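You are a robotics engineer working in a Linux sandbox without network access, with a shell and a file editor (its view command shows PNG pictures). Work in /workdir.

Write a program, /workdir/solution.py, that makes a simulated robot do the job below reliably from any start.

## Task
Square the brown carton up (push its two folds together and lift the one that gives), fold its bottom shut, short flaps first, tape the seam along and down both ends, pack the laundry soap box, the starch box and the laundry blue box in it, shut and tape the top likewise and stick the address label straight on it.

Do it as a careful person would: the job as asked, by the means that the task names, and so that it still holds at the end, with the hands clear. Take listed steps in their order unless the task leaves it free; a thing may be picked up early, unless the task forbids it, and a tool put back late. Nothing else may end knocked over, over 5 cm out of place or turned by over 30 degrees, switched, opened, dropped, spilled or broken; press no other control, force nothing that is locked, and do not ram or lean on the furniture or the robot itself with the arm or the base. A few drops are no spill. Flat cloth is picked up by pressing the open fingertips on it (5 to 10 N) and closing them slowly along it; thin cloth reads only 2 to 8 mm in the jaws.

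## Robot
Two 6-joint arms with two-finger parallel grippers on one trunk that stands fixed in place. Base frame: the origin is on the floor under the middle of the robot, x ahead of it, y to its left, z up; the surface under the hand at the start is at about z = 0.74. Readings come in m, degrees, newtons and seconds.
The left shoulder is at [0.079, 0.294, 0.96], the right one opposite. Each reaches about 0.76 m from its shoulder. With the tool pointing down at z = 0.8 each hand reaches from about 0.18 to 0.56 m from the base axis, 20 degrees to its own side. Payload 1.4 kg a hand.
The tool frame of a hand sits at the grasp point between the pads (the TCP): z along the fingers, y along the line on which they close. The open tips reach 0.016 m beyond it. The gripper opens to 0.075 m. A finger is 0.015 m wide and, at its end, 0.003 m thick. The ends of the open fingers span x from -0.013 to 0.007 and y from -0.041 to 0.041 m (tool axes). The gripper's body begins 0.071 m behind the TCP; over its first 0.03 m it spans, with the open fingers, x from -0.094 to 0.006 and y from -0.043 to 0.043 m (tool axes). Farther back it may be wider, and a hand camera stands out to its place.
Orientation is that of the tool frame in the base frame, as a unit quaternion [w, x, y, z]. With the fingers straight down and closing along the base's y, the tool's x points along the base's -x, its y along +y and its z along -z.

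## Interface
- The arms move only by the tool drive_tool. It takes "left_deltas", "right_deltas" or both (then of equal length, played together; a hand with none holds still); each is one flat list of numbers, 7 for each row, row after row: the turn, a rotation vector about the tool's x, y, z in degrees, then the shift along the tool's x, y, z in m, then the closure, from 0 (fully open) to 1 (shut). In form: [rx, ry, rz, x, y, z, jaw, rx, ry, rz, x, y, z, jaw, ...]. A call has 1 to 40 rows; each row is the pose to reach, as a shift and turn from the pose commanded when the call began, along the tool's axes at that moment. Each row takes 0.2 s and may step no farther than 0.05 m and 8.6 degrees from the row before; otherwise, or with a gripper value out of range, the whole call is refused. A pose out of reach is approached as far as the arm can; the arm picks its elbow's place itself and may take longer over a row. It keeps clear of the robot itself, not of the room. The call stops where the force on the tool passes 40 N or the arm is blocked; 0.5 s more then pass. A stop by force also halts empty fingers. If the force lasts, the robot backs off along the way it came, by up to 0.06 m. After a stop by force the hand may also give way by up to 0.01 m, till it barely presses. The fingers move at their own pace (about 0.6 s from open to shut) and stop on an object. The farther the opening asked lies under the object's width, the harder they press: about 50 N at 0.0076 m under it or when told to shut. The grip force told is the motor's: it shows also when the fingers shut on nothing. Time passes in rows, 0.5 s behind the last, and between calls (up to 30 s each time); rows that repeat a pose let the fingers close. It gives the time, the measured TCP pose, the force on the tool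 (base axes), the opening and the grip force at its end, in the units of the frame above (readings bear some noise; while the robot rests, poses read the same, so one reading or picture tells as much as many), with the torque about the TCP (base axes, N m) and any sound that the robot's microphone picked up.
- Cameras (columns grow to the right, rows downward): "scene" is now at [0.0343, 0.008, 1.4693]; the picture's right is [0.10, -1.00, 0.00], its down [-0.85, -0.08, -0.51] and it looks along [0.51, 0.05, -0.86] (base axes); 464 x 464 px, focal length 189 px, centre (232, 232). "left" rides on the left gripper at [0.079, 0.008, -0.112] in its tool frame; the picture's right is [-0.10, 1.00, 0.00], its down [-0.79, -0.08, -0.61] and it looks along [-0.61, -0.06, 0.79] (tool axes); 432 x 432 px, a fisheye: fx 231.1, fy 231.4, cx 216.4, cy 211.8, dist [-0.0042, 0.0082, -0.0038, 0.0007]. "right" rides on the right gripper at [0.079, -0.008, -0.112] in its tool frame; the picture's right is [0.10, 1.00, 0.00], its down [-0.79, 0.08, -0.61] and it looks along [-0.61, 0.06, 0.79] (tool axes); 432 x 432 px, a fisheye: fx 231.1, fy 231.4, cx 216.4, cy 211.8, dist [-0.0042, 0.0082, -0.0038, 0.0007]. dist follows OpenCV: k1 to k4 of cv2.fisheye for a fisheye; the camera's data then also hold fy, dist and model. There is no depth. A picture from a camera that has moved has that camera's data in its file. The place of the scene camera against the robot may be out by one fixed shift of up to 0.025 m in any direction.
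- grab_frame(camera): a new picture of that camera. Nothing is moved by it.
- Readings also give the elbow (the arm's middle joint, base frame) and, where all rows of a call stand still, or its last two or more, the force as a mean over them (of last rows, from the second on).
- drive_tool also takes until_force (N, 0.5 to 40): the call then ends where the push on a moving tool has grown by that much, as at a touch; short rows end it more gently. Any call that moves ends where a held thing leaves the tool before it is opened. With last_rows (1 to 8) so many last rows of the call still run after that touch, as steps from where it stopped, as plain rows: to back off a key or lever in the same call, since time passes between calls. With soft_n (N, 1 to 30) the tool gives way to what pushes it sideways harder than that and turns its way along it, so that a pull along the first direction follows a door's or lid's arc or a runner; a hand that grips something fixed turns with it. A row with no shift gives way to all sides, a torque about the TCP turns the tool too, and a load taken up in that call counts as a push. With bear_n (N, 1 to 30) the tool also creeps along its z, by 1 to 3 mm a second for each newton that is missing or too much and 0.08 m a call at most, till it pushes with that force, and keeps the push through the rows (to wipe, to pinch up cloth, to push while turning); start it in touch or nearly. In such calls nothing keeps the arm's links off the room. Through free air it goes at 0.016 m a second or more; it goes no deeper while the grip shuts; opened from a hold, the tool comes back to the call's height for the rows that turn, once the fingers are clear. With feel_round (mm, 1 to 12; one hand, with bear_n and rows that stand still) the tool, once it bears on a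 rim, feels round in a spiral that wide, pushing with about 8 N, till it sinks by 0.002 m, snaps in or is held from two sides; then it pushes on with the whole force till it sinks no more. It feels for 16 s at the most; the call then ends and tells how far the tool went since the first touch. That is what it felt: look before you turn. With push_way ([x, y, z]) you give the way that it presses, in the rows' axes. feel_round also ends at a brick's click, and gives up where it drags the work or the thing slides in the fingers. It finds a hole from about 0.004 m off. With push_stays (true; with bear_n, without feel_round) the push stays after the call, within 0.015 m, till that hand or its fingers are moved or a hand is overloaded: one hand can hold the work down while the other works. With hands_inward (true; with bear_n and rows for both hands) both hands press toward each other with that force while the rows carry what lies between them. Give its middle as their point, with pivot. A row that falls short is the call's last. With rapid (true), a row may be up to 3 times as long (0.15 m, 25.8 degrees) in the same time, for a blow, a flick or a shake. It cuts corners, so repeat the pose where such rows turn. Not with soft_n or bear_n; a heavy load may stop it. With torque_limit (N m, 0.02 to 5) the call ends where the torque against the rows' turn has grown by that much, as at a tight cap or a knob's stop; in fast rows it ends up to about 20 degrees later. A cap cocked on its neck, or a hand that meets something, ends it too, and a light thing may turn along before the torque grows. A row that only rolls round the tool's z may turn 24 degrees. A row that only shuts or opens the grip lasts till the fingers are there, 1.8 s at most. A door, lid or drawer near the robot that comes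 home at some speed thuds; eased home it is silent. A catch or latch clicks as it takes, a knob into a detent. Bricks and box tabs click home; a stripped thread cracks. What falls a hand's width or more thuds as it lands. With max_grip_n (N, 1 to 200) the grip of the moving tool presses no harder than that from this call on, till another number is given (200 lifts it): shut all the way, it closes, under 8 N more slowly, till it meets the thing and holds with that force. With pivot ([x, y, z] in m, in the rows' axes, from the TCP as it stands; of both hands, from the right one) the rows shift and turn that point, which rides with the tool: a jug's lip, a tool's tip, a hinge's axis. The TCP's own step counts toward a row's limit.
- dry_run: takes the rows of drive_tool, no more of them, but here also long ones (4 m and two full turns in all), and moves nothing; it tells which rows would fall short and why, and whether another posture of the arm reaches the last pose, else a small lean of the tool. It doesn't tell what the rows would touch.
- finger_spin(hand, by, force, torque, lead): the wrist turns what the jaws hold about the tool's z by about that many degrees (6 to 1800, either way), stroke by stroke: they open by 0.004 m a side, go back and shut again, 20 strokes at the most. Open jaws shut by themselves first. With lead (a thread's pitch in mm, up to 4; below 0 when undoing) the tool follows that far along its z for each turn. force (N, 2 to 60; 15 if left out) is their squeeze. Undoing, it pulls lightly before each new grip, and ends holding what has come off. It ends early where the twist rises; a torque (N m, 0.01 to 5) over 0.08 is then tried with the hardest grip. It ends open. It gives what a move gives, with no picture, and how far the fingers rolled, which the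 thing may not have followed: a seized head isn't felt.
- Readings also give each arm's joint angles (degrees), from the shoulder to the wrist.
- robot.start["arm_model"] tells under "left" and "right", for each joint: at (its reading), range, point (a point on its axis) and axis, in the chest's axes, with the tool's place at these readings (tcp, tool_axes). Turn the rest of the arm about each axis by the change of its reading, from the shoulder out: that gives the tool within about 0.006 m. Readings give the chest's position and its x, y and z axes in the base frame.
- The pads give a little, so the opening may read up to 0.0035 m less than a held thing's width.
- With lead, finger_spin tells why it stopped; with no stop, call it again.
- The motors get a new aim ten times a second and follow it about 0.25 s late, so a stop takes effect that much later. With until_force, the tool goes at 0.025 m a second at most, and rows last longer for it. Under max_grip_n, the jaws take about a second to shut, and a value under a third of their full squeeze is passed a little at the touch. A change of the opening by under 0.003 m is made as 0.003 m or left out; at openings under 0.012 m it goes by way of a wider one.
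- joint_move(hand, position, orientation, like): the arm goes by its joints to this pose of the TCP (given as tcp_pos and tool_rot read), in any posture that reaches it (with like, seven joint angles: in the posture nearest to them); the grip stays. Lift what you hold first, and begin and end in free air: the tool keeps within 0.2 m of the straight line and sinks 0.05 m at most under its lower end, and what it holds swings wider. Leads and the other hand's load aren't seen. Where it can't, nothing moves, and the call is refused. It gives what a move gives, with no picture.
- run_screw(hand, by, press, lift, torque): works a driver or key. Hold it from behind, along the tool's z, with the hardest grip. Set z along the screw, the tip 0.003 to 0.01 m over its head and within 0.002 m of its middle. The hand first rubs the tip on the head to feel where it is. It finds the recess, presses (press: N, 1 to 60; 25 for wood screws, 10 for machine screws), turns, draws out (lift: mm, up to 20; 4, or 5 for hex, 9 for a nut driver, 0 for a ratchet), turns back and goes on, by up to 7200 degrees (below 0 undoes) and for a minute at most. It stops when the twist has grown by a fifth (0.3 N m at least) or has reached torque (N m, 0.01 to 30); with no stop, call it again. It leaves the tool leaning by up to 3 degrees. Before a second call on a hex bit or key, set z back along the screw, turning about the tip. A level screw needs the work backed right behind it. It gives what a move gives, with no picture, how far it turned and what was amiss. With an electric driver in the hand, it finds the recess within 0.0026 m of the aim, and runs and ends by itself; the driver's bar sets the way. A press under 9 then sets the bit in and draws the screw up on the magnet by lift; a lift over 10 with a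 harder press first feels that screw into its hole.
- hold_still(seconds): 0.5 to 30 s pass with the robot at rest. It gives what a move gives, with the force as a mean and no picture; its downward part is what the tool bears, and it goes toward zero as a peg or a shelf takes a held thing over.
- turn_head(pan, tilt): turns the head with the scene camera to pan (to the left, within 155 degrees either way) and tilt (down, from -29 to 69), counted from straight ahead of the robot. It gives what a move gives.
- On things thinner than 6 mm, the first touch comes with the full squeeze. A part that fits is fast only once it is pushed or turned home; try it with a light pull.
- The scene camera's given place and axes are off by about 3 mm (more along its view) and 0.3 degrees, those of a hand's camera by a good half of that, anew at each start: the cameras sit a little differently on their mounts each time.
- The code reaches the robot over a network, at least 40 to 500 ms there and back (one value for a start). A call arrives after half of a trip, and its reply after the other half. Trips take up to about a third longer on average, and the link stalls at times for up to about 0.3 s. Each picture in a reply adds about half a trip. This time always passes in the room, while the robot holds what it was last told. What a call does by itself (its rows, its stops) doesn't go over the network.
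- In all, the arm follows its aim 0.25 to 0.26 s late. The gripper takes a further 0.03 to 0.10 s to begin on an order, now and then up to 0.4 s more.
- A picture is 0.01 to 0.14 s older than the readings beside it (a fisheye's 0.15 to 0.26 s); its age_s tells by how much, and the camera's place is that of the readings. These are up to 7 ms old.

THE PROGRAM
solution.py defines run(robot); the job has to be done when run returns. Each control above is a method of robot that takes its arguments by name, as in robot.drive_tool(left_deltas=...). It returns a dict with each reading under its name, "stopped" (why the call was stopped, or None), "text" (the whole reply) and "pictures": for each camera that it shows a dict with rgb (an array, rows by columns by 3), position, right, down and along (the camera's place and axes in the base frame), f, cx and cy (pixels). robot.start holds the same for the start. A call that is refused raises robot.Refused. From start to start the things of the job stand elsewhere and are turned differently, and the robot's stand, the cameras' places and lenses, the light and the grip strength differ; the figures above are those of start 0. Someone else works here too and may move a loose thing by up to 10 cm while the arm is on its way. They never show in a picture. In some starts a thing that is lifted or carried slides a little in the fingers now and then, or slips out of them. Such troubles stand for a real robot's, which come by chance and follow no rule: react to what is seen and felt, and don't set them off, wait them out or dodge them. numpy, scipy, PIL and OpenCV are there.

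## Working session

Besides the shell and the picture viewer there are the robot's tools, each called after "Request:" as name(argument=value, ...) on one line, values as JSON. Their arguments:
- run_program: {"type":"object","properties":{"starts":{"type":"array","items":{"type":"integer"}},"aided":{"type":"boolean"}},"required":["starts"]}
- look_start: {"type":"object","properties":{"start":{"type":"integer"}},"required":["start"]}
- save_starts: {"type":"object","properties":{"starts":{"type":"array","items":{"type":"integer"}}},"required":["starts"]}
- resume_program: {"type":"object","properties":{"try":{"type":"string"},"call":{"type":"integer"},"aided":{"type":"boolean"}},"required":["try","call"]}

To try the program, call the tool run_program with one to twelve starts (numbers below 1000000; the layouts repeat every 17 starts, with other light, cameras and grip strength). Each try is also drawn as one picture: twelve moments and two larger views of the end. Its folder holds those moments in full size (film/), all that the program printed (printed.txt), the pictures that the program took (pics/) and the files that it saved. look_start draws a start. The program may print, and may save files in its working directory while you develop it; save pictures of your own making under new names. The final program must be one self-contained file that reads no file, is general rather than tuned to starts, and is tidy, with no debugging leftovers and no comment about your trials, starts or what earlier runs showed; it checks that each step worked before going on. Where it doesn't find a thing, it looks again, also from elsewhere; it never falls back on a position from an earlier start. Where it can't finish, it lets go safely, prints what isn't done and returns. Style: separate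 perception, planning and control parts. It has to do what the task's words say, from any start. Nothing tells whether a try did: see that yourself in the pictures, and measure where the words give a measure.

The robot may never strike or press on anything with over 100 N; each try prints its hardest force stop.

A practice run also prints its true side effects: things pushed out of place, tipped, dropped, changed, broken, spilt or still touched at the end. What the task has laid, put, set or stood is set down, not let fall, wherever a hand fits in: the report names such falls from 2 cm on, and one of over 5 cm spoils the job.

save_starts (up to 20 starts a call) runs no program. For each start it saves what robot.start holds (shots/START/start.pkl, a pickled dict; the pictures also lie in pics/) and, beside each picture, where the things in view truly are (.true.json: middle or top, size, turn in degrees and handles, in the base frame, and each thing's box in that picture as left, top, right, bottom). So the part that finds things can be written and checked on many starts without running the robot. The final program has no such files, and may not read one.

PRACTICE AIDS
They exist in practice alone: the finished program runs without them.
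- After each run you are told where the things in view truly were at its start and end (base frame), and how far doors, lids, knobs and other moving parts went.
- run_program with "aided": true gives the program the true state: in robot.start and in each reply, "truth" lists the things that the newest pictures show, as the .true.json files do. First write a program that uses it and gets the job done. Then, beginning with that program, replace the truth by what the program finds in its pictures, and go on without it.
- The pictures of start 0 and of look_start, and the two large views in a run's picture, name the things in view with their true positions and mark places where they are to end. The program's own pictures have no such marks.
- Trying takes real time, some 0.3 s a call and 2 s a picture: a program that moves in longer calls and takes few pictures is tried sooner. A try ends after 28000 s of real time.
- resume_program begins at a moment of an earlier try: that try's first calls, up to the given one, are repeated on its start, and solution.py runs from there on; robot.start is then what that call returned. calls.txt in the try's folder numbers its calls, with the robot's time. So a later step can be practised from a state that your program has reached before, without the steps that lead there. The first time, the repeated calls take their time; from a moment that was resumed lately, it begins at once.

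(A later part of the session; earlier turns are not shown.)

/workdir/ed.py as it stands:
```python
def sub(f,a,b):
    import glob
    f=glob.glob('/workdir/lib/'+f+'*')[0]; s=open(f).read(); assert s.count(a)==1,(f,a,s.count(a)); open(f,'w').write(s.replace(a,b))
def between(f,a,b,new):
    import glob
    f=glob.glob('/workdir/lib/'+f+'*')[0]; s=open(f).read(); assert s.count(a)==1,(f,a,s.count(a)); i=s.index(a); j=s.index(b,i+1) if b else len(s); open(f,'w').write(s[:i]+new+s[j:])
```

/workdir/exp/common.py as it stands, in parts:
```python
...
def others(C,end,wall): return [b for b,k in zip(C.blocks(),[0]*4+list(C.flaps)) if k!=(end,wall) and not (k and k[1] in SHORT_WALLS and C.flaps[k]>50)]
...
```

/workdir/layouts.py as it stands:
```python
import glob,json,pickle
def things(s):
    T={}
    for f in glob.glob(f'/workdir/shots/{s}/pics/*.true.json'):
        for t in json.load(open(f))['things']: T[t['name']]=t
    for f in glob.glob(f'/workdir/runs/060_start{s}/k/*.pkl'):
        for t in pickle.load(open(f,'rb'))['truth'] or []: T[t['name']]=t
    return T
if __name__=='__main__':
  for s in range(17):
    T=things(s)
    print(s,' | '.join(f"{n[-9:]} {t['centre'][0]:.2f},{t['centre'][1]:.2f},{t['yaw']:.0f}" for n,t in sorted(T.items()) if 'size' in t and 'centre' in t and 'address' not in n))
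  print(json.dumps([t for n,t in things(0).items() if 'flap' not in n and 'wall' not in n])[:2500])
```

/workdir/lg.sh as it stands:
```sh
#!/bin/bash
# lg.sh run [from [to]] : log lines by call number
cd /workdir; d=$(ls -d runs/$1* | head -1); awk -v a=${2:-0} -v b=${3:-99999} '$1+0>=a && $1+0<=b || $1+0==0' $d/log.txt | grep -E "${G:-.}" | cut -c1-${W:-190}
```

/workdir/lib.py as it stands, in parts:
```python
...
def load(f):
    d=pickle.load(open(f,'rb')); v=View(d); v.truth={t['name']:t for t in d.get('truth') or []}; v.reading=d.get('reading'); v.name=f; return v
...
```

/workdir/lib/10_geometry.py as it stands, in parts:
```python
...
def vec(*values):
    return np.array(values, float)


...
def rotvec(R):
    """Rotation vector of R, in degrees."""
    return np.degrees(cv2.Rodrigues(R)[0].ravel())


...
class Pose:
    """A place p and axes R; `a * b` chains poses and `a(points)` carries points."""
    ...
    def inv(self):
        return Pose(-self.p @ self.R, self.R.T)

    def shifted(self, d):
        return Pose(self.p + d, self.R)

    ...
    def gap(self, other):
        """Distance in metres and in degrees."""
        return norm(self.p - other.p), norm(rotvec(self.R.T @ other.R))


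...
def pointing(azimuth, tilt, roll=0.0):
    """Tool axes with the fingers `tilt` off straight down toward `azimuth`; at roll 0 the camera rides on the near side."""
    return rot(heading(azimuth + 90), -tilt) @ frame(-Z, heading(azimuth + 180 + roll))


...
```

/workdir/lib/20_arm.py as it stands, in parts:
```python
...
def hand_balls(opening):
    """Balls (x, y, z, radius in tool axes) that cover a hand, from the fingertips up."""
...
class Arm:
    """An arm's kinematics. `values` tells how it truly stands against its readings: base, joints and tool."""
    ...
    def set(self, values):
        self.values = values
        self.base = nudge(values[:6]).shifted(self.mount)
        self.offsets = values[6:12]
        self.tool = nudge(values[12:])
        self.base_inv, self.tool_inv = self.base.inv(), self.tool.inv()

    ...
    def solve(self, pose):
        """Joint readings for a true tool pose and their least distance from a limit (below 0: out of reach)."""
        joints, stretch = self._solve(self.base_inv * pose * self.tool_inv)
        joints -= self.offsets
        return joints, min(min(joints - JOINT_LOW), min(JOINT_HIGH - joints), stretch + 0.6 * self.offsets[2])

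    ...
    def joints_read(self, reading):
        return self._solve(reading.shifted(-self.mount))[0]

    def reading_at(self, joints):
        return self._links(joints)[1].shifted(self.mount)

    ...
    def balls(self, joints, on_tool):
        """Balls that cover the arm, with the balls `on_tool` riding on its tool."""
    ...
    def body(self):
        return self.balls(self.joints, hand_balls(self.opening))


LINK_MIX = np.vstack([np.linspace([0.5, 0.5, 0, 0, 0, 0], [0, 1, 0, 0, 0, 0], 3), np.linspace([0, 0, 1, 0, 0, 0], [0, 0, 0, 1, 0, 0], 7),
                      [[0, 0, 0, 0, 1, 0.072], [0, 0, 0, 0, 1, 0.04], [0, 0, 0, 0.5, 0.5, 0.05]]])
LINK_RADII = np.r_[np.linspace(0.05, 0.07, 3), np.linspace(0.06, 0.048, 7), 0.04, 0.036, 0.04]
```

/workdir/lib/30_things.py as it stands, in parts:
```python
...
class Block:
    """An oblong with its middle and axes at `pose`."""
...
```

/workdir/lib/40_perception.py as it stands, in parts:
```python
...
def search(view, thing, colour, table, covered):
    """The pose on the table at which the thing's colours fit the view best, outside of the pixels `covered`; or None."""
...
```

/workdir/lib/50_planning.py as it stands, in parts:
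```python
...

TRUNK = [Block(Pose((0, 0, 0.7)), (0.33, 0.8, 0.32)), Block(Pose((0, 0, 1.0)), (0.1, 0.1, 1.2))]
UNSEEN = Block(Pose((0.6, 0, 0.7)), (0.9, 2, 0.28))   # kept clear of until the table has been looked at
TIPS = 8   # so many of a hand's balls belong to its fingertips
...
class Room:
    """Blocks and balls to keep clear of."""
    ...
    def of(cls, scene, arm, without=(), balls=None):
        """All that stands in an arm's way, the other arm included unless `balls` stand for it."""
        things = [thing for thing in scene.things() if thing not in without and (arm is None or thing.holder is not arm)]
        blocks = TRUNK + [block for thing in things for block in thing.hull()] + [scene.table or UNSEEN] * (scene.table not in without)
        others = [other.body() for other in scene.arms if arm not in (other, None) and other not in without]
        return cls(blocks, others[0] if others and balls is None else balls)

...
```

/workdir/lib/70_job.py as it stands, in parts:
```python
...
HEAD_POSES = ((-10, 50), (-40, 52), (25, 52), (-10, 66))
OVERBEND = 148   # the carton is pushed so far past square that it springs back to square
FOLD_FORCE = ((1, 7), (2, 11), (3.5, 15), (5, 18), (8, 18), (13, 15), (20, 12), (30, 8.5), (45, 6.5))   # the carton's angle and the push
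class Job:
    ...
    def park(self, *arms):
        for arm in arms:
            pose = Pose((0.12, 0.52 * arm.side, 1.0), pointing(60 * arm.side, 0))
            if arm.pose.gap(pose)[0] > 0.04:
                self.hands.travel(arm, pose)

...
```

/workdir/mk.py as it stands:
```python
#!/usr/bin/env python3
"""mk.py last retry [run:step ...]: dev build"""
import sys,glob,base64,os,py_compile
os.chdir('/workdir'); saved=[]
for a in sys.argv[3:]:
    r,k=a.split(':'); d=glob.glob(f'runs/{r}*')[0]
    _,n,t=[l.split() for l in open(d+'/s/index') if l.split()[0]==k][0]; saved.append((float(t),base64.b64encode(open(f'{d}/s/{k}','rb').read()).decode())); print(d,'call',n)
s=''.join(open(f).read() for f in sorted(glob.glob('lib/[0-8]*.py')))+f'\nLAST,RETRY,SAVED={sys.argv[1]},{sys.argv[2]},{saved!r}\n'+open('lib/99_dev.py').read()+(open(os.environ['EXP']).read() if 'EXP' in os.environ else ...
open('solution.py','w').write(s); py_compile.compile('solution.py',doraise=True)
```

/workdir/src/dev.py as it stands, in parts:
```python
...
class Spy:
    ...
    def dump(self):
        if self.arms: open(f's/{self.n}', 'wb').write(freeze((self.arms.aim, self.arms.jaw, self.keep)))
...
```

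View /workdir/runs/066_start14/film.png

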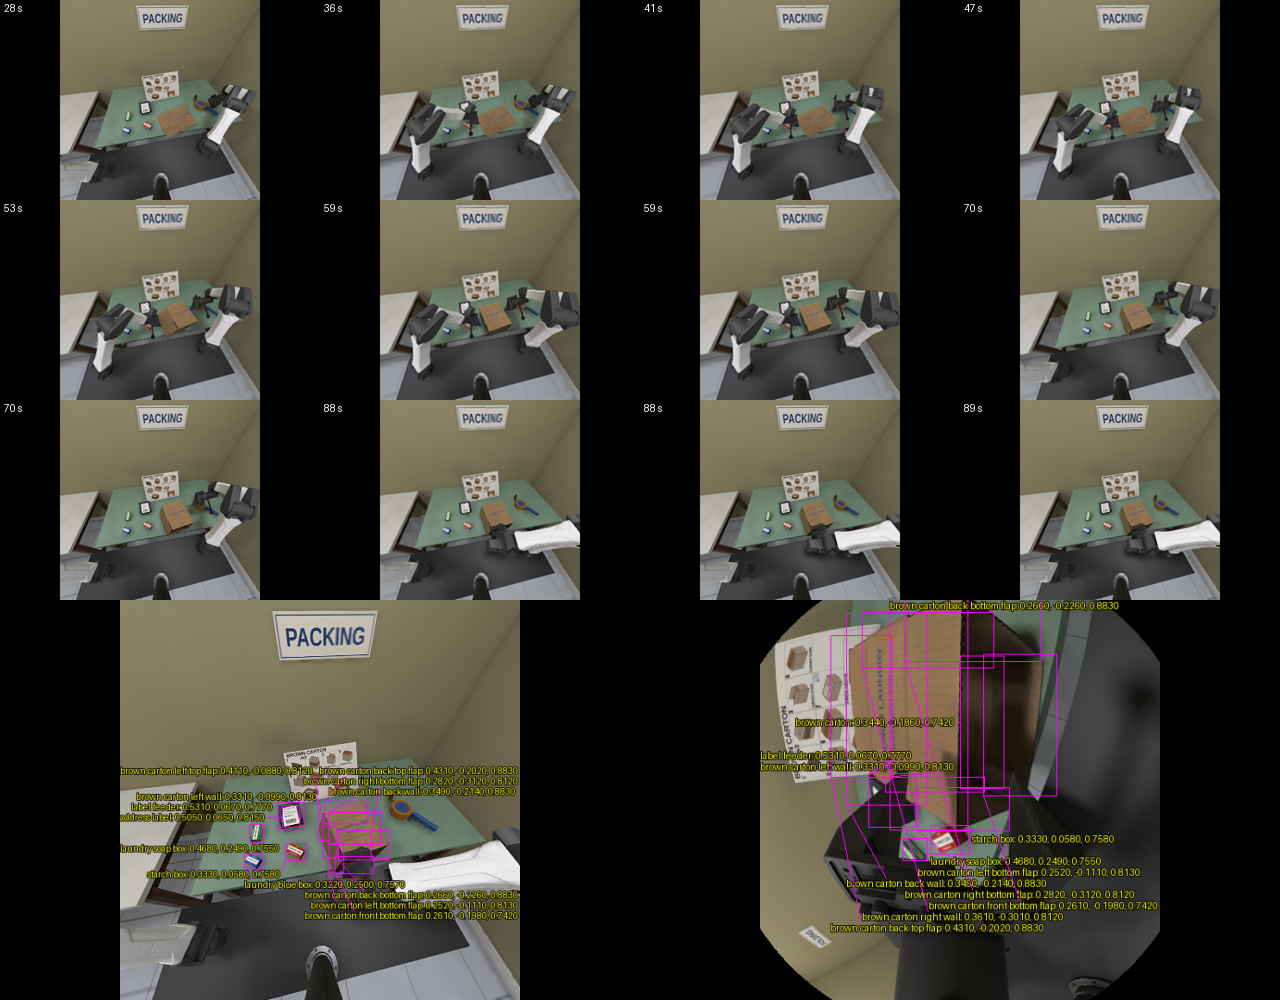

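```bash
cd /workdir && for r in runs/00[6-9]* runs/01* runs/02* runs/059*; do echo -n "$r: "; grep -oh "sq [0-9.]*" $r/log.txt $r/printed.txt 2>/dev/null | uniq | tr '\n' ' ' | cut -c1-120; echo; done | head -30; grep "^40 " runs/066*/log.txt | head -1 | cut -c150-900
```

```text
runs/006_start0: 
runs/006_start12: 
runs/006_start9: 
runs/007_start0: 
runs/008_start0: 
runs/009_start0: 
runs/010_start0: 
runs/011_start0: 
runs/012_start0: 
runs/013_start0: 
runs/014_start0: 
runs/015_start0: 
runs/016_start0: 
runs/017_start0: 
runs/018_start0: 
runs/019_start0: 
runs/020_start0: 
runs/021_start0: 
runs/022_start0: 
runs/023_start0: sq 78.4 sq 71.4 

runs/024_start0: sq 78.4 sq 71.8 sq 70.7 sq 77.3 sq 78.0 sq 76.9 sq 119.4 

runs/025_start0: sq 93.1 sq 110.1 sq 85.3 sq 67.6 

runs/026_start0: 
runs/027_start0: sq 77.3 sq 77.7 sq 88.7 sq 90.1 sq 88.3 

runs/028_start0: sq 77.3 sq 81.5 sq 81.7 sq 86.3 sq 89.4 sq 88.2 sq 18.4 sq 12.4 sq 32.0 sq 49.8 

et the robot's body; short by 0.036 m and 8.0 degrees)
```

```bash
cd /workdir && cat > exp/x2.py <<'E'


def experiment(job):
    scene, hands = job.scene, job.hands; left, arm = scene.arms
    job.park(left, arm); rnd = np.random.default_rng(1); out = []; j0 = arm.joints_read(hands.aim[arm]); back = hands.aim[arm].inv()
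    while len(out) < 260:
        pose = Pose(rnd.uniform((0.08, -0.55, 0.75), (0.3, 0.15, 1.05)), pointing(rnd.uniform(-110, 110), rnd.uniform(0, 95), rnd.uniform(-180, 180)))
        j, m = arm.solve(pose)
        if m < 3: continue
        via = arm.solve(pose.shifted(vec(0.17, 0, 0.06)))
        if via[1] < 3: continue
        J = np.vstack([np.linspace(j0, via[0], 9)[1:], np.linspace(via[0], j, 33)[1:]]); P = [arm.reading_at(q) for q in J]
        rows = [(*rotvec(back.R @ p.R), *back(p.p), 1.0) for p in P]
        try: t = SPY.r.dry_run(right_deltas=np.round(rows, 5).ravel().tolist())['text']
        except SPY.Refused as e: t = 'REFUSED ' + str(e)
        out.append((J, t))
    pickle.dump(out, open('dry.pkl', 'wb'))
E
EXP=exp/x2.py ./mk.py 6 0
```

```text
(no output)
```

Request:
run_program(starts=[0], aided=true)

```text
start 0: the program ran to its end; ended at 70 s after 262 calls; force stops 0; side effects: none; picture: runs/067_start0/film.png
truly, at the start (base frame, m): brown carton middle [0.445, -0.088, 0.742], turned -88.0 degrees; laundry soap box middle [0.358, 0.17, 0.755], turned -145.0 degrees; brown carton inside top [0.403, -0.09, 0.813], turned -88.0 degrees; starch box middle [0.535, 0.088, 0.758], turned -168.0 degrees; laundry blue box middle [0.346, 0.267, 0.757], turned 44.0 degrees; address label middle [0.499, 0.217, 0.815], turned -71.0 degrees; brown carton left bottom flap middle [0.364, -0.061, 0.748], turned to 0.0 degrees (shut 90.0, open 0.0); label feeder middle [0.523, 0.225, 0.777], turned -71.0 degrees; brown carton front bottom flap middle [0.361, -0.092, 0.742], turned to 0.0 degrees (shut 90.0, open 0.0); brown carton left wall middle [0.444, -0.058, 0.748], turned to 2.0 degrees (shut 90.0, open 0.0); brown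 carton back bottom flap middle [0.366, -0.231, 0.751], turned to 0.0 degrees (shut 90.0, open 0.0); brown carton back wall middle [0.45, -0.228, 0.751], turned to 178.0 degrees (shut 90.0, open 0.0); brown carton left top flap middle [0.524, -0.055, 0.748], turned to 0.0 degrees (shut 90.0, open 0.0); brown carton front top flap middle [0.529, -0.085, 0.742], turned to 0.0 degrees (shut 90.0, open 0.0); brown carton back top flap middle [0.534, -0.225, 0.751], turned to 0.0 degrees (shut 90.0, open 0.0)
truly, at the end (base frame, m): brown carton middle [0.445, -0.088, 0.742], turned -88.0 degrees; laundry soap box middle [0.358, 0.17, 0.755], turned -145.0 degrees; brown carton inside top [0.403, -0.09, 0.813], turned -88.0 degrees; starch box middle [0.535, 0.088, 0.758], turned -168.0 degrees; laundry blue box middle [0.346, 0.267, 0.757], turned 44.0 degrees; address label middle [0.499, 0.217, 0.815], turned -71.0 degrees; brown carton right bottom flap middle [0.371, -0.261, 0.744], turned to -0.0 degrees (shut 90.0, open 0.0)
truly, parts that move: brown carton left bottom flap turns from 90 (shut) to 0 (open) degrees: 0 at the start, 0 to 0 on the way, 0 at the end; brown carton front bottom flap turns from 90 (shut) to 0 (open) degrees: 0 at the start, 0 to 0 on the way, 0 at the end; brown carton left wall turns from 90 (shut) to 0 (open) degrees: 2 at the start, 2 to 2 on the way, 2 at the end; brown carton back bottom flap turns from 90 (shut) to 0 (open) degrees: 0 at the start, 0 to 0 on the way, 0 at the end; brown carton back wall turns from 90 (shut) to 0 (open) degrees: 178 at the start, 178 to 178 on the way, 178 at the end; brown carton left top flap turns from 90 (shut) to 0 (open) degrees: 0 at the start, 0 to 0 on the way, 0 at the end; brown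 carton front top flap turns from 90 (shut) to 0 (open) degrees: 0 at the start, 0 to 0 on the way, 0 at the end; brown carton back top flap turns from 90 (shut) to 0 (open) degrees: 0 at the start, 0 to 0 on the way, 0 at the end
```

```bash
cd /workdir && python3 - <<'E'
import pickle,re,collections
D=pickle.load(open('runs/067_start0/dry.pkl','rb'))
print(collections.Counter(tuple(sorted(set(re.findall(r'row \d+: ([^;]*);',t)))) for J,t in D))
for J,t in [d for d in D if 'body' in d[1]][:2]: print(t[:700])
E
```

```text
Counter({(): 118, ("the arm would meet the robot's body",): 112, ('joint 6 at its end (1 is at the shoulder)',): 17, ('joint 4 at its end (1 is at the shoulder)',): 11, ("the arm can't take that pose from this posture",): 1, ('joint 3 at its end (1 is at the shoulder)',): 1})
right hand would fall short: row 36, 37, 38, 39, 40 (row 36: the arm would meet the robot's body; short by 0.006 m and 0.0 degrees; no clear posture reaches the last pose from here)
right hand would fall short: row 26, 27, 28, 29, 30, 31, 32, 33, 34, 35, 36, 37, 38, 39, 40 (row 26: the arm would meet the robot's body; short by 0.004 m and 0.0 degrees; no clear posture reaches the last pose from here)
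```

```bash
cd /workdir && cat off1.py | head -20; cat > v/fitbody.py <<'E'
import sys; sys.path.insert(0,'/workdir')
from off1 import *
import pickle,re
from scipy.optimize import least_squares
D=pickle.load(open('runs/067_start0/dry.pkl','rb')); arm=Arm('right'); H=hand_balls(0.075)
B=[];F=[]
for J,t in D:
    m=re.search(r'row (\d+): ([^;]*);',t)
    if not m: F+= [arm.balls(J[-1],H),arm.balls(J[-12],H)]
    elif 'body' in m[2]:
        k=int(m[1])-1; B.append(arm.balls((J[k]+J[k-1])/2,H)); 
R=Room(TRUNK); g=np.array([R.gap(b) for b in B]); print('now: boundary gap pct',np.percentile(g,[0,10,50,75,90,100]).round(3),'free',np.percentile([R.gap(b) for b in F],[0,5,20,50]).round(3))
for b,gi in zip(B,g):
    if gi>0.012:
        d=np.hypot(b[:,0]-0.06,b[:,1]+0.3)-b[:,3]+(b[:,2]>1.05)*1+(np.arange(len(b))>=len(H))*(np.arange(len(b))<len(H)+10); i=np.argmin(d); k=np.argmin(b[:,0]-b[:,3]+(b[:,2]>1.05)+(np.arange(len(b))>=len(H))*(np.arange(len(b))<len(H)+10))
        print(round(gi,3),'near base',i,b[i].round(3),round(d[i],3),'min x',k,b[k].round(3))
pickle.dump((B,F),open('v/body.pkl','wb'))
E
python3 v/fitbody.py | head -50
```

```text
from dev import *
import layouts
def scene_of(s):
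    fs=sorted(glob.glob(f'/workdir/runs/060_start{s}/k/*.pkl')); P=[pickle.load(open(f,'rb')) for f in fs]
    S=Scene(dict(P[1]['reading'],pictures={'left':P[1],'right':P[2]})); S.read(P[0]['reading'])
    S.discover(View(P[0]),list(S.marks)); T=layouts.things(s)
    if not S.gun.found: t=T['blue tape gun']; S.put(S.gun,Pose(t['centre'],rot(Z,t['yaw'])),0.002)
    for a in S.arms: a.reading=Pose((0.12,0.52*a.side,1.0),pointing(60*a.side,0))
    return S
if __name__=='__main__':
  for s in range(12):
    S=scene_of(s); t=time.time(); tb=S.table; near=tb.corners()[:,0].min()
    try:
        l,r,slide=plan_squaring(S,148); print(s,f'edge {near:.2f} c',S.carton.pose.p[:2].round(2),round(yaw_of(S.carton.pose.z)),slide,'L',round(l.cost,1),list(l.values.values()),'R',round(r.cost,1),list(r.values.values()),round(time.time()-t,1))
    except Failed as e: print(s,e)
now: boundary gap pct [-0.075 -0.016 -0.001  0.02   0.055  0.091] free [-0.049 -0.013  0.031  0.075]
0.034 near base 38 [ 0.135 -0.316  0.963  0.013] 0.064 min x 38 [ 0.135 -0.316  0.963  0.013]
0.03 near base 39 [ 0.139 -0.458  0.838  0.013] 0.164 min x 73 [ 0.08  -0.532  0.91   0.024]
0.057 near base 73 [ 0.096 -0.305  1.035  0.024] 0.012 min x 73 [ 0.096 -0.305  1.035  0.024]
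0.015 near base 73 [ 0.119 -0.275  0.918  0.024] 0.04 min x 68 [ 0.107 -0.184  1.03   0.031]
0.091 near base 73 [ 0.137 -0.28   0.975  0.024] 0.055 min x 73 [ 0.137 -0.28   0.975  0.024]
0.05 near base 73 [ 0.098 -0.314  1.046  0.024] 0.016 min x 38 [ 0.07  -0.411  0.983  0.013]
0.034 near base 73 [ 0.124 -0.35   0.939  0.024] 0.057 min x 68 [ 0.051 -0.447  1.018  0.031]
0.021 near base 41 [ 0.116 -0.419  0.914  0.013] 0.118 min x 73 [ 0.03  -0.499  0.978  0.024]
0.02 near base 73 [ 0.079 -0.379  0.904  0.024] 0.057 min x 73 [ 0.079 -0.379  0.904  0.024]
0.058 near base 39 [ 0.083 -0.227  0.995  0.013] 0.063 min x 47 [ 0.053 -0.155  0.995  0.013]
0.069 near base 63 [ 0.133 -0.295  1.016  0.014] 0.059 min x 63 [ 0.133 -0.295  1.016  0.014]
0.075 near base 73 [ 0.133 -0.306  0.985  0.024] 0.049 min x 73 [ 0.133 -0.306  0.985  0.024]
0.044 near base 73 [ 0.132 -0.285  0.99   0.024] 0.05 min x 73 [ 0.132 -0.285  0.99   0.024]
0.057 near base 73 [ 0.142 -0.286  0.941  0.024] 0.059 min x 73 [ 0.142 -0.286  0.941  0.024]
0.079 near base 73 [ 0.125 -0.302  1.007  0.024] 0.041 min x 73 [ 0.125 -0.302  1.007  0.024]
0.02 near base 73 [ 0.172 -0.442  0.87   0.024] 0.157 min x 68 [ 0.077 -0.541  0.821  0.031]
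0.034 near base 73 [ 0.12  -0.331  0.918  0.024] 0.044 min x 73 [ 0.12  -0.331  0.918  0.024]
0.049 near base 73 [ 0.092 -0.219  0.969  0.024] 0.063 min x 73 [ 0.092 -0.219  0.969  0.024]
0.08 near base 73 [ 0.141 -0.286  1.012  0.024] 0.058 min x 73 [ 0.141 -0.286  1.012  0.024]
0.024 near base 73 [ 0.098 -0.378  0.908  0.024] 0.062 min x 84 [ 0.027 -0.543  1.008  0.04 ]
0.043 near base 73 [ 0.281 -0.117  0.996  0.024] 0.263 min x 47 [0.22  0.003 0.869 0.013]
0.078 near base 41 [ 0.128 -0.307  0.987  0.013] 0.055 min x 65 [ 0.143 -0.273  1.049  0.031]
0.054 near base 39 [ 0.138 -0.288  0.974  0.013] 0.066 min x 73 [ 0.109 -0.388  1.03   0.024]
0.055 near base 73 [ 0.113 -0.238  0.975  0.024] 0.057 min x 73 [ 0.113 -0.238  0.975  0.024]
0.013 near base 38 [ 0.158 -0.416  0.929  0.013] 0.138 min x 46 [ 0.109 -0.476  0.929  0.013]
0.025 near base 73 [ 0.135 -0.29   0.991  0.024] 0.051 min x 73 [ 0.135 -0.29   0.991  0.024]
0.03 near base 40 [ 0.184 -0.435  0.875  0.013] 0.17 min x 68 [ 0.157 -0.488  1.001  0.031]
0.023 near base 73 [ 0.122 -0.319  1.017  0.024] 0.041 min x 73 [ 0.122 -0.319  1.017  0.024]
0.077 near base 62 [ 0.138 -0.369  1.038  0.014] 0.09 min x 38 [ 0.094 -0.411  1.016  0.013]
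0.026 near base 46 [ 0.172 -0.444  0.843  0.013] 0.169 min x 68 [ 0.169 -0.554  0.936  0.031]
0.075 near base 73 [ 0.145 -0.316  0.959  0.024] 0.062 min x 73 [ 0.145 -0.316  0.959  0.024]
0.014 near base 73 [ 0.124 -0.441  0.972  0.024] 0.131 min x 73 [ 0.124 -0.441  0.972  0.024]
```

```bash
cd /workdir && python3 - <<'E'
from ed import *
sub('20',"np.vstack([np.linspace([0.5, 0.5, 0, 0, 0, 0], [0, 1, 0, 0, 0, 0], 3),","np.vstack([np.linspace([0.3, 0.7, 0, 0, 0, 0], [0, 1, 0, 0, 0, 0], 2),")
sub('20',"np.linspace(0.05, 0.07, 3)","0.06, 0.07")
sub('50',"UNSEEN =","SHOULDERS = np.array([(0.06, 0.3 * side, z, radius) for side in (1, -1) for z, radius in ((0.88, 0.06), (0.93, 0.062), (0.985, 0.068))])\nUNSEEN =")
sub('50',"return cls(blocks, others[0] if others and balls is None else balls)","return cls(blocks, np.vstack([SHOULDERS, *(others if balls is None else [balls])]))")
E
./mk.py 6 0; cat dev.py | head -12; python3 - <<'E'
import sys; sys.path.insert(0,'/workdir')
from off1 import *
B,F=pickle.load(open('/workdir/v/body.pkl','rb')); B=[np.delete(b,74,0) for b in B]; F=[np.delete(b,74,0) for b in F]
R=Room(TRUNK,SHOULDERS); g=np.array([R.gap(b) for b in B]); print('boundary',np.percentile(g,[0,10,50,75,90,95,100]).round(3),'free',np.percentile([R.gap(b) for b in F],[0,5,20,50]).round(3))
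for b,gi in zip(B,g):
    if gi>0.01 or gi<-0.025:
        d=[R.gap(x[None]) for x in b]; i=np.argmin(d); print(round(gi,3),i,b[i].round(3))
E
```

```text
import glob,pickle,time,sys,os,json
for f in sorted(glob.glob('/workdir/lib/[0-8]*.py')): exec(compile(open(f).read(),f,'exec'))
np.set_printoptions(precision=3,suppress=True,linewidth=200)
def overlay(view,s=2):
    im=cv2.resize(np.uint8(view.rgb),None,fx=s,fy=s,interpolation=cv2.INTER_CUBIC); o=getattr(view,'outline',None)
    if o is not None:
        px=view.project(o.points([t.blocks() for t in o.things]))
        for p,m,b in zip(px,view.matched,o.border):
            cv2.circle(im,tuple(int(v*16) for v in (p+0.5)*s-0.5),16,((0,255,255) if b else (255,255,0)) if m>0.5 else (255,0,0) if b else (255,0,255),-1,cv2.LINE_AA,4)
    return im
def save(name,rgb): cv2.imwrite('/workdir/v/'+name+'.png',np.ascontiguousarray(rgb[...,::-1]))
def grid(ims,cols):
boundary [-0.075 -0.02  -0.005 -0.001  0.005  0.017  0.043] free [-0.049 -0.017  0.015  0.04 ]
-0.071 82 [ 0.027 -0.005  1.098  0.048]
-0.037 73 [ 0.112 -0.319  0.989  0.024]
0.03 43 [ 0.174 -0.442  0.835  0.013]
-0.075 82 [ 0.023 -0.021  1.067  0.048]
-0.03 73 [ 0.096 -0.305  1.035  0.024]
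0.021 19 [ 0.132 -0.423  0.878  0.008]
-0.053 73 [-0.012  0.021  1.04   0.024]
0.02 73 [ 0.172 -0.442  0.87   0.024]
0.043 47 [0.22  0.003 0.869 0.013]
-0.053 83 [ 0.001 -0.037  0.997  0.04 ]
-0.026 83 [ 0.049 -0.064  0.99   0.04 ]
0.013 4 [ 0.171 -0.415  0.866  0.004]
0.03 40 [ 0.184 -0.435  0.875  0.013]
0.012 0 [ 0.143 -0.414  0.861  0.002]
-0.068 82 [ 0.03  -0.015  1.025  0.048]
0.026 36 [ 0.186 -0.431  0.85   0.012]
-0.074 68 [ 0.007 -0.007  1.014  0.031]
0.014 8 [ 0.18  -0.413  0.843  0.006]
```

```bash
cd /workdir && python3 - <<'E'
from ed import *
sub('50',"TRUNK = [Block(Pose((0, 0, 0.7)), (0.33, 0.8, 0.32)), Block(Pose((0, 0, 1.0)), (0.1, 0.1, 1.2))]","TRUNK = [Block(Pose((0, 0, 0.7)), (0.335, 0.86, 0.325)), Block(Pose((-0.05, 0, 1.0)), (0.09, 0.09, 1.2))]")
sub('70',"OVERBEND = 148 ","OVERBEND = 140 ")
E
./mk.py 6 0
```

```text
(no output)
```

Request:
run_program(starts=[0,9,12,14], aided=true)

```text
start 0: the program ran to its end; ended at 114 s after 59 calls; force stops 0; side effects: none; picture: runs/068_start0/film.png
truly, at the start (base frame, m): brown carton middle [0.445, -0.088, 0.742], turned -88.0 degrees; laundry soap box middle [0.358, 0.17, 0.755], turned -145.0 degrees; brown carton inside top [0.403, -0.09, 0.813], turned -88.0 degrees; starch box middle [0.535, 0.088, 0.758], turned -168.0 degrees; laundry blue box middle [0.346, 0.267, 0.757], turned 44.0 degrees; address label middle [0.499, 0.217, 0.815], turned -71.0 degrees; brown carton left bottom flap middle [0.364, -0.061, 0.748], turned to 0.0 degrees (shut 90.0, open 0.0); label feeder middle [0.523, 0.225, 0.777], turned -71.0 degrees; brown carton front bottom flap middle [0.361, -0.092, 0.742], turned to 0.0 degrees (shut 90.0, open 0.0); brown carton left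 wall middle [0.444, -0.058, 0.748], turned to 2.0 degrees (shut 90.0, open 0.0); brown carton back bottom flap middle [0.366, -0.231, 0.751], turned to 0.0 degrees (shut 90.0, open 0.0); brown carton back wall middle [0.45, -0.228, 0.751], turned to 178.0 degrees (shut 90.0, open 0.0); brown carton left top flap middle [0.524, -0.055, 0.748], turned to 0.0 degrees (shut 90.0, open 0.0); brown carton front top flap middle [0.529, -0.085, 0.742], turned to 0.0 degrees (shut 90.0, open 0.0); brown carton back top flap middle [0.534, -0.225, 0.751], turned to 0.0 degrees (shut 90.0, open 0.0)
truly, at the end (base frame, m): brown carton middle [0.347, -0.154, 0.859], turned -53.0 degrees; laundry soap box middle [0.358, 0.17, 0.755], turned -145.0 degrees; brown carton inside top [0.405, -0.111, 0.901], turned -53.0 degrees; starch box middle [0.535, 0.088, 0.758], turned -168.0 degrees; laundry blue box middle [0.346, 0.267, 0.757], turned 44.0 degrees; address label middle [0.499, 0.217, 0.815], turned -71.0 degrees; brown carton left bottom flap middle [0.359, -0.065, 0.939], turned to 0.0 degrees (shut 90.0, open 0.0); brown carton front bottom flap middle [0.348, -0.154, 0.943], turned to 0.1 degrees (shut 90.0, open 0.0); brown carton back bottom flap middle [0.492, -0.139, 0.943], turned to -3.6 degrees (shut 90.0, open 0.0); brown carton left wall middle [0.359, -0.065, 0.859], turned to 57.9 degrees (shut 90.0, open 0.0); brown carton back wall middle [0.49, -0.14, 0.859], turned to 122.1 degrees (shut 90.0, open 0.0); brown carton right bottom flap middle [0.479, -0.229, 0.939], turned to -0.0 degrees (shut 90.0, open 0.0); brown carton left top flap middle [0.359, -0.065, 0.779], turned to -1.0 degrees (shut 90.0, open 0.0); brown carton right wall middle [0.479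, -0.229, 0.859], turned to 57.9 degrees (shut 90.0, open 0.0); brown carton front top flap middle [0.348, -0.154, 0.775], turned to 1.6 degrees (shut 90.0, open 0.0); brown carton back top flap middle [0.49, -0.14, 0.775], turned to 0.0 degrees (shut 90.0, open 0.0)
truly, parts that move: brown carton left bottom flap turns from 90 (shut) to 0 (open) degrees: 0 at the start, 0 to 0 on the way, 0 at the end; brown carton front bottom flap turns from 90 (shut) to 0 (open) degrees: 0 at the start, 0 to 0.1 on the way, 0.1 at the end; brown carton left wall turns from 90 (shut) to 0 (open) degrees: 2 at the start, 2 to 95.4 on the way, 57.9 at the end; brown carton back bottom flap turns from 90 (shut) to 0 (open) degrees: 0 at the start, -18.2 to 0.3 on the way, -3.6 at the end; brown carton back wall turns from 90 (shut) to 0 (open) degrees: 178 at the start, 84.6 to 178 on the way, 122.1 at the end; brown carton left top flap turns from 90 (shut) to 0 (open) degrees: 0 at the start, -1 to 0 on the way, -1 at the end; brown carton front top flap turns from 90 (shut) to 0 (open) degrees: 0 at the start, 0 to 1.6 on the way, 1.6 at the end; brown carton back top flap turns from 90 (shut) to 0 (open) degrees: 0 at the start, 0 to 0 on the way, 0 at the end
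FAILED 4 fold a short flap of the bottom the carton is not where it should be

start 9: the program ran to its end; ended at 60 s after 39 calls; force stops 0; side effects: none; picture: runs/068_start9/film.png
truly, at the start (base frame, m): brown carton middle [0.389, -0.046, 0.742], turned -104.0 degrees; laundry soap box middle [0.346, 0.198, 0.755], turned -71.0 degrees; brown carton inside top [0.348, -0.036, 0.813], turned -104.0 degrees; starch box middle [0.322, 0.378, 0.758], turned -30.0 degrees; laundry blue box middle [0.469, 0.107, 0.757], turned -4.0 degrees; address label middle [0.52, 0.222, 0.815], turned -98.0 degrees; brown carton back bottom flap middle [0.275, -0.162, 0.751], turned to 0.0 degrees (shut 90.0, open 0.0); brown carton front bottom flap middle [0.308, -0.026, 0.742], turned to 0.0 degrees (shut 90.0, open 0.0); brown carton left bottom flap middle [0.319, 0.002, 0.748], turned to 0.0 degrees (shut 90.0, open 0.0); brown carton back wall middle [0.356, -0.182, 0.751], turned to 178.0 degrees (shut 90.0, open 0.0); brown carton left wall middle [0.396, -0.017, 0.748], turned to 2.0 degrees (shut 90.0, open 0.0); brown carton left top flap middle [0.474, -0.035, 0.748], turned to 0.0 degrees (shut 90.0, open 0.0); brown carton back top flap middle [0.438, -0.202, 0.751], turned to 0.0 degrees (shut 90.0, open 0.0); brown carton front top flap middle [0.471, -0.066, 0.742], turned to 0.0 degrees (shut 90.0, open 0.0); blue tape gun middle [0.388, -0.403, 0.769], turned 5.0 degrees; leaflet middle [0.682, -0.115, 0.873], turned -95.0 degrees
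truly, at the end (base frame, m): brown carton middle [0.392, -0.042, 0.742], turned -104.0 degrees; laundry soap box middle [0.346, 0.198, 0.755], turned -71.0 degrees; brown carton inside top [0.351, -0.032, 0.813], turned -104.0 degrees; starch box middle [0.322, 0.378, 0.758], turned -30.0 degrees; laundry blue box middle [0.469, 0.107, 0.757], turned -4.0 degrees; address label middle [0.52, 0.222, 0.815], turned -98.0 degrees; brown carton left wall middle [0.4, -0.013, 0.748], turned to 2.0 degrees (shut 90.0, open 0.0); brown carton right wall middle [0.351, -0.207, 0.744], turned to 2.0 degrees (shut 90.0, open 0.0); brown carton left bottom flap middle [0.322, 0.007, 0.748], turned to 0.0 degrees (shut 90.0, open 0.0); brown carton left top flap middle [0.477, -0.032, 0.748], turned to 0.0 degrees (shut 90.0, open 0.0); brown carton back wall middle [0.358, -0.177, 0.751], turned to 178.0 degrees (shut 90.0, open 0.0); brown carton right bottom flap middle [0.274, -0.187, 0.744], turned to -0.0 degrees (shut 90.0, open 0.0); brown carton front bottom flap middle [0.311, -0.021, 0.742], turned to 0.0 degrees (shut 90.0, open 0.0); brown carton back bottom flap middle [0.277, -0.157, 0.751], turned to 0.0 degrees (shut 90.0, open 0.0); brown carton back top flap middle [0.44, -0.198, 0.751], turned to 0.0 degrees (shut 90.0, open 0.0); label feeder middle [0.546, 0.219, 0.777], turned -98.0 degrees
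truly, parts that move: brown carton back bottom flap turns from 90 (shut) to 0 (open) degrees: 0 at the start, 0 to 0 on the way, 0 at the end; brown carton front bottom flap turns from 90 (shut) to 0 (open) degrees: 0 at the start, 0 to 0 on the way, 0 at the end; brown carton left bottom flap turns from 90 (shut) to 0 (open) degrees: 0 at the start, 0 to 0 on the way, 0 at the end; brown carton back wall turns from 90 (shut) to 0 (open) degrees: 178 at the start, 178 to 178 on the way, 178 at the end; brown carton left wall turns from 90 (shut) to 0 (open) degrees: 2 at the start, 2 to 2 on the way, 2 at the end; brown carton left top flap turns from 90 (shut) to 0 (open) degrees: 0 at the start, 0 to 0 on the way, 0 at the end; brown carton back top flap turns from 90 (shut) to 0 (open) degrees: 0 at the start, 0 to 0 on the way, 0 at the end; brown carton front top flap turns from 90 (shut) to 0 (open) degrees: 0 at the start, 0 to 0 on the way, 0 at the end
FAILED 2 square the carton up the carton doesn't open

start 12: the program ran to its end; ended at 67 s after 39 calls; force stops 0; side effects: none; picture: runs/068_start12/film.png
truly, at the start (base frame, m): brown carton middle [0.47, -0.18, 0.742], turned -90.0 degrees; laundry soap box middle [0.326, 0.03, 0.755], turned -90.0 degrees; brown carton inside top [0.428, -0.18, 0.813], turned -90.0 degrees; starch box middle [0.353, 0.202, 0.758], turned 81.0 degrees; laundry blue box middle [0.465, 0.214, 0.757], turned -158.0 degrees; address label middle [0.58, 0.06, 0.815], turned -90.0 degrees; brown carton left bottom flap middle [0.39, -0.15, 0.748], turned to 0.0 degrees (shut 90.0, open 0.0); brown carton front bottom flap middle [0.386, -0.18, 0.742], turned to 0.0 degrees (shut 90.0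, open 0.0); brown carton left wall middle [0.47, -0.15, 0.748], turned to 2.0 degrees (shut 90.0, open 0.0); brown carton back bottom flap middle [0.386, -0.32, 0.751], turned to 0.0 degrees (shut 90.0, open 0.0); brown carton back wall middle [0.47, -0.32, 0.751], turned to 178.0 degrees (shut 90.0, open 0.0); brown carton left top flap middle [0.55, -0.15, 0.748], turned to 0.0 degrees (shut 90.0, open 0.0); brown carton front top flap middle [0.554, -0.18, 0.742], turned to 0.0 degrees (shut 90.0, open 0.0); brown carton back top flap middle [0.554, -0.32, 0.751], turned to 0.0 degrees (shut 90.0, open 0.0); label feeder middle [0.606, 0.06, 0.777], turned -90.0 degrees; blue tape gun middle [0.488, -0.553, 0.769], turned 5.0 degrees
truly, at the end (base frame, m): brown carton middle [0.472, -0.177, 0.742], turned -90.0 degrees; laundry soap box middle [0.326, 0.03, 0.755], turned -90.0 degrees; brown carton inside top [0.43, -0.177, 0.813], turned -90.0 degrees; starch box middle [0.353, 0.202, 0.758], turned 81.0 degrees; laundry blue box middle [0.465, 0.214, 0.757], turned -158.0 degrees; address label middle [0.58, 0.06, 0.815], turned -90.0 degrees; brown carton left wall middle [0.472, -0.147, 0.748], turned to 2.0 degrees (shut 90.0, open 0.0); brown carton left bottom flap middle [0.392, -0.147, 0.748], turned to 0.0 degrees (shut 90.0, open 0.0); brown carton right wall middle [0.471, -0.347, 0.744], turned to 2.0 degrees (shut 90.0, open 0.0); brown carton right bottom flap middle [0.391, -0.347, 0.744], turned to -0.0 degrees (shut 90.0, open 0.0); brown carton front bottom flap middle [0.388, -0.177, 0.742], turned to 0.0 degrees (shut 90.0, open 0.0); brown carton back wall middle [0.471, -0.317, 0.751], turned to 178.0 degrees (shut 90.0, open 0.0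); brown carton back bottom flap middle [0.388, -0.317, 0.751], turned to 0.0 degrees (shut 90.0, open 0.0); brown carton left top flap middle [0.552, -0.147, 0.748], turned to -0.0 degrees (shut 90.0, open 0.0); blue tape gun middle [0.439, -0.616, 0.769], turned 30.0 degrees; brown carton back top flap middle [0.555, -0.317, 0.751], turned to 0.0 degrees (shut 90.0, open 0.0)
truly, parts that move: brown carton left bottom flap turns from 90 (shut) to 0 (open) degrees: 0 at the start, 0 to 0 on the way, 0 at the end; brown carton front bottom flap turns from 90 (shut) to 0 (open) degrees: 0 at the start, 0 to 0 on the way, 0 at the end; brown carton left wall turns from 90 (shut) to 0 (open) degrees: 2 at the start, 2 to 3.7 on the way, 2 at the end; brown carton back bottom flap turns from 90 (shut) to 0 (open) degrees: 0 at the start, 0 to 0 on the way, 0 at the end; brown carton back wall turns from 90 (shut) to 0 (open) degrees: 178 at the start, 176.3 to 178 on the way, 178 at the end; brown carton left top flap turns from 90 (shut) to 0 (open) degrees: 0 at the start, 0 to 0 on the way, -0 at the end; brown carton front top flap turns from 90 (shut) to 0 (open) degrees: 0 at the start, 0 to 0 on the way, 0 at the end; brown carton back top flap turns from 90 (shut) to 0 (open) degrees: 0 at the start, 0 to 0 on the way, 0 at the end
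FAILED 2 square the carton up the carton doesn't open

start 14: the program ran to its end; ended at 111 s after 44 calls; force stops 0; side effects: none; picture: runs/068_start14/film.png
truly, at the start (base frame, m): brown carton middle [0.337, -0.164, 0.742], turned -75.0 degrees; laundry soap box middle [0.468, 0.249, 0.755], turned -4.0 degrees; brown carton inside top [0.296, -0.175, 0.813], turned -75.0 degrees; starch box middle [0.333, 0.058, 0.758], turned 55.0 degrees; laundry blue box middle [0.322, 0.25, 0.757], turned -122.0 degrees; address label middle [0.505, 0.065, 0.815], turned -85.0 degrees; brown carton left wall middle [0.329, -0.135, 0.748], turned to 2.0 degrees (shut 90.0, open 0.0); brown carton left top flap middle [0.406, -0.114, 0.748], turned to 0.0 degrees (shut 90.0, open 0.0); brown carton front top flap middle [0.418, -0.142, 0.742], turned to 0.0 degrees (shut 90.0, open 0.0); brown carton left bottom flap middle [0.252, -0.156, 0.748], turned to 0.0 degrees (shut 90.0, open 0.0); brown carton front bottom flap middle [0.256, -0.186, 0.742], turned to 0.0 degrees (shut 90.0, open 0.0); brown carton back wall middle [0.373, -0.299, 0.751], turned to 178.0 degrees (shut 90.0, open 0.0); brown carton back top flap middle [0.454, -0.278, 0.751], turned to 0.0 degrees (shut 90.0, open 0.0); brown carton back bottom flap middle [0.292, -0.321, 0.751], turned to 0.0 degrees (shut 90.0, open 0.0); label feeder middle [0.531, 0.067, 0.777], turned -85.0 degrees; blue tape gun middle [0.438, -0.503, 0.769], turned 5.0 degrees
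truly, at the end (base frame, m): brown carton middle [0.348, -0.187, 0.742], turned -78.0 degrees; laundry soap box middle [0.468, 0.249, 0.755], turned -4.0 degrees; brown carton inside top [0.307, -0.196, 0.813], turned -78.0 degrees; starch box middle [0.333, 0.058, 0.758], turned 55.0 degrees; laundry blue box middle [0.322, 0.25, 0.757], turned -122.0 degrees; address label middle [0.505, 0.065, 0.815], turned -85.0 degrees; brown carton back bottom flap middle [0.274, -0.239, 0.881], turned to 0.0 degrees (shut 90.0, open 0.0); brown carton back wall middle [0.355, -0.221, 0.881], turned to 104.2 degrees (shut 90.0, open 0.0); brown carton right bottom flap middle [0.295, -0.321, 0.811], turned to -0.0 degrees (shut 90.0, open 0.0); brown carton left bottom flap middle [0.252, -0.122, 0.812], turned to 0.0 degrees (shut 90.0, open 0.0); brown carton front bottom flap middle [0.266, -0.205, 0.742], turned to 0.1 degrees (shut 90.0, open 0.0); brown carton right wall middle [0.373, -0.304, 0.811], turned to 75.8 degrees (shut 90.0, open 0.0); brown carton left wall middle [0.33, -0.105, 0.812], turned to 75.8 degrees (shut 90.0, open 0.0); brown carton back top flap middle [0.437, -0.203, 0.881], turned to 0.0 degrees (shut 90.0, open 0.0); brown carton right top flap middle [0.451, -0.287, 0.811], turned to -0.0 degrees (shut 90.0, open 0.0); brown carton left top flap middle [0.409, -0.089, 0.812], turned to 1.3 degrees (shut 90.0, open 0.0)
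truly, parts that move: brown carton left wall turns from 90 (shut) to 0 (open) degrees: 2 at the start, 2 to 95.4 on the way, 75.8 at the end; brown carton left top flap turns from 90 (shut) to 0 (open) degrees: 0 at the start, 0 to 5 on the way, 1.3 at the end; brown carton front top flap turns from 90 (shut) to 0 (open) degrees: 0 at the start, 0 to 0.1 on the way, 0.1 at the end; brown carton left bottom flap turns from 90 (shut) to 0 (open) degrees: 0 at the start, 0 to 0 on the way, 0 at the end; brown carton front bottom flap turns from 90 (shut) to 0 (open) degrees: 0 at the start, 0 to 0.1 on the way, 0.1 at the end; brown carton back wall turns from 90 (shut) to 0 (open) degrees: 178 at the start, 84.6 to 178 on the way, 104.2 at the end; brown carton back top flap turns from 90 (shut) to 0 (open) degrees: 0 at the start, 0 to 0 on the way, 0 at the end; brown carton back bottom flap turns from 90 (shut) to 0 (open) degrees: 0 at the start, 0 to 0 on the way, 0 at the end
FAILED 3 stand the carton with its bottom up a move was stopped: out of reach
```

```bash
cd /workdir && for s in 9 12; do echo == $s; ./lg.sh 068_start$s 20 | grep -v look | cut -c1-170 | sed -n '/plan_squ/p;/touch/,$p'; done; echo == 0;  ./lg.sh 068_start0 30 | cut -c1-170| sed -n '/touch/,$p'; echo == 14; grep -A9 "3 stand" runs/068_start14/log.txt | cut -c1-320
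```

```text
== 9
20 # plan_squaring left c5.4 fore=45 turn=25 lean=30 high_lean=35 right c1.1 fore=0 turn=0 lean=38 high_lean=35 (2s)
29 # touch [-0.004 -0.001 -0.001]
30 t41 drive L5 R5 L[0.397 0.054 0.762 F -4 9 10 o0.0] R[0.327 -0.293 0.755 F -2 -10 2 o0.0] 
31 t45 drive L18 R18 L[0.397 0.062 0.763 F -1 13 5 o0.0] R[0.335 -0.264 0.853 F -3 -12 2 o0.0] 
32 t48 drive L13 R13 L[0.400 0.058 0.762 F 1 1 2 o0.0] R[0.329 -0.293 0.755 F -2 -0 1 o0.0] 
33 t50 drive L4 R4 L[0.399 0.056 0.762 F -3 8 9 o0.0] R[0.328 -0.291 0.756 F -1 -7 -2 o0.0] 
34 t54 drive L19 R19 L[0.396 0.060 0.764 F 2 16 -0 o0.0] R[0.335 -0.265 0.851 F -3 -14 1 o0.0] 
35 t58 drive L14 R14 L[0.400 0.057 0.762 F -1 1 3 o0.0] R[0.329 -0.292 0.756 F -1 1 -0 o0.0] 
36 t59 drive L6 R6 L[0.404 0.064 0.814 F 0 1 -2 o0.0] R[0.322 -0.312 0.804 F 2 -2 -1 o0.0] 
36 # FAILED Failed("the carton doesn't open") 
== 12
20 # plan_squaring left c2.0 fore=15 turn=25 lean=38 high_lean=35 right c2.0 fore=30 turn=0 lean=30 high_lean=35 (1s)
29 # touch [-0.001 -0.    -0.001]
30 t47 drive L5 R5 L[0.432 -0.074 0.758 F -0 5 6 o0.0] R[0.438 -0.420 0.758 F 1 -7 -1 o0.0] @0.472 -0.177 0.742 y-90 t0
31 t51 drive L17 R17 L[0.430 -0.079 0.760 F -4 16 5 o0.0] R[0.439 -0.404 0.853 F 1 -9 0 o0.0] @0.471 -0.174 0.770 y-89 t16
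32 t54 drive L12 R12 L[0.432 -0.072 0.757 F -2 2 6 o0.0] R[0.437 -0.422 0.759 F -0 0 1 o0.0] @0.471 -0.177 0.742 y-90 t0
33 t56 drive L4 R4 L[0.431 -0.074 0.758 F -5 8 6 o0.0] R[0.437 -0.420 0.758 F -0 -5 1 o0.0] 
34 t60 drive L21 R21 L[0.430 -0.083 0.761 F -3 16 3 o0.0] R[0.441 -0.406 0.852 F 1 -11 1 o0.0] sq4 @0.471 -0.178 0.769 y-89 t16
35 t64 drive L12 R12 L[0.433 -0.072 0.758 F -3 3 4 o0.0] R[0.436 -0.421 0.759 F -1 1 1 o0.0] sq3 @0.472 -0.177 0.742 y-90 t0
36 t66 drive L6 R6 L[0.434 -0.063 0.808 F 0 -1 -2 o0.0] R[0.436 -0.441 0.806 F 1 0 -2 o0.0] sq2
36 # FAILED Failed("the carton doesn't open") 
== 0
33 # touch [-0.001 -0.    -0.001]
34 t50 drive L5 R5 L[0.433 0.018 0.764 F -2 5 2 o0.0] R[0.445 -0.329 0.755 F 1 -5 -2 o0.0] @0.446 -0.082 0.742 y-89 t0
35 t54 drive L16 R16 L[0.436 0.009 0.773 F -3 7 0 o0.0] R[0.444 -0.293 0.854 F -0 -5 1 o0.0] sq50 @0.453 -0.091 0.746 y-91 t2
35 # span 0.029661253629522488
36 t57 drive L10 R10 L[0.435 -0.016 0.768 F -1 3 0 o0.0] R[0.440 -0.222 0.893 F -2 -1 0 o0.0] sq94 @0.449 -0.120 0.744 y-93 t1
37 t58 drive R3 R[0.439 -0.219 0.891 F 2 -2 8 o0.0] sq95 @0.449 -0.120 0.744 y-93 t2
38 t60 drive L6 L[0.436 0.020 0.803 F 1 -1 -2 o0.0] sq94 @0.449 -0.120 0.742 y-93 t0
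39 t65 drive L21 L[0.122 0.525 0.999 F -0 2 1 o0.0] 
40 t72 drive R30 R[0.445 -0.294 0.921 F -3 1 -1 o0.0] sq76 @0.450 -0.115 0.742 y-93 t0
41 look scene carton 79/0.78 [-2 6 -0] A 76 0 0 0 0 0 0 0 0
41 # ===== 3 stand the carton with its bottom up real 89
41 # goal [ 0.41 -0.15  0.86] 128
41 # plan_work_place left c21.3 camera=1 skew=48 bend=-25 ease=0.5 (2s)
42 t77 drive R11 R[0.116 -0.520 1.001 F 1 -1 0 o0.0] 
43 t85 drive L36 L[0.293 -0.134 0.897 F -0 1 1 o74.5] 
44 look left carton 152/0.90 [-3 5 -0] A 76 0 0 0 0 0 0 0 0
45 t87 drive L2 L[0.295 -0.135 0.900 F 1 -0 -1 o74.5] 
46 t88 drive L5 L[0.351 -0.136 0.902 F -1 0 1 o74.5] 
47 t90 drive L3 L[0.357 -0.139 0.911 F -0 2 -1 o20.6] @0.450 -0.116 0.749 y-93 t4
48 t91 drive L1 max_grip_n=200 L[0.358 -0.141 0.919 F 1 -1 0 o2.8] sq71 B0,-18,0,0 @0.449 -0.108 0.746 y-94 t4
49 t96 drive L21 L[0.476 -0.138 0.977 F -3 3 -2 o2.4] sq56 B0,-2,0,0 T-1,0,0,0 @0.345 -0.148 0.860 y-53 t88
50 t98 drive L3 L[0.478 -0.141 0.971 F 0 1 10 o2.4] sq54 B0,0,0,0 @0.347 -0.147 0.859 y-53 t90
51 t99 drive L1 max_grip_n=200 L[0.478 -0.140 0.971 F 1 -1 1 o29.7] sq58 B0,-4,0,0 @0.347 -0.154 0.859 y-53 t90
52 t101 drive L4 L[0.448 -0.104 1.000 F 2 -2 1 o29.7] 
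53 t106 drive L24 L[0.121 0.525 0.999 F 0 2 2 o29.7] 
54 look scene carton 109/0.45 [25 -33 1] A 76 0 7 0 0 0 0 0 0
54 # ===== 4 fold a short flap of the bottom real 125
54 # plan_stroke right c2.9 side=0 along=-0.02 roll=15 (0s)
55 t112 drive R21 R[0.385 -0.053 1.005 F -4 -2 -2 o0.0] T-1,0,0,2
56 look right carton 69/0.40 [37 -45 1] A 76 0 7 0 0 0 0 0 0
56 # FAILED Failed('the carton is not where it should be') 
== 14
39 # ===== 3 stand the carton with its bottom up real 92
39 # goal [ 0.38 -0.15  0.86] 120
39 # plan_work_place left c51.8 camera=1 skew=48 bend=-45 ease=0.5 (51s)
40 t103 drive R11 R[0.100 -0.513 1.000 F 0 -1 -1 o0.0] 
41 t110 drive L31 L[0.220 -0.243 0.927 F 0 -0 2 o75.0]  !! left hand out of reach, approached as far as the arm can: row 30 (row 30: the arm would meet the other arm; short by 0.037 m and 2.0 degrees)
41 # FAILED Failed('a move was stopped: out of reach') 
```

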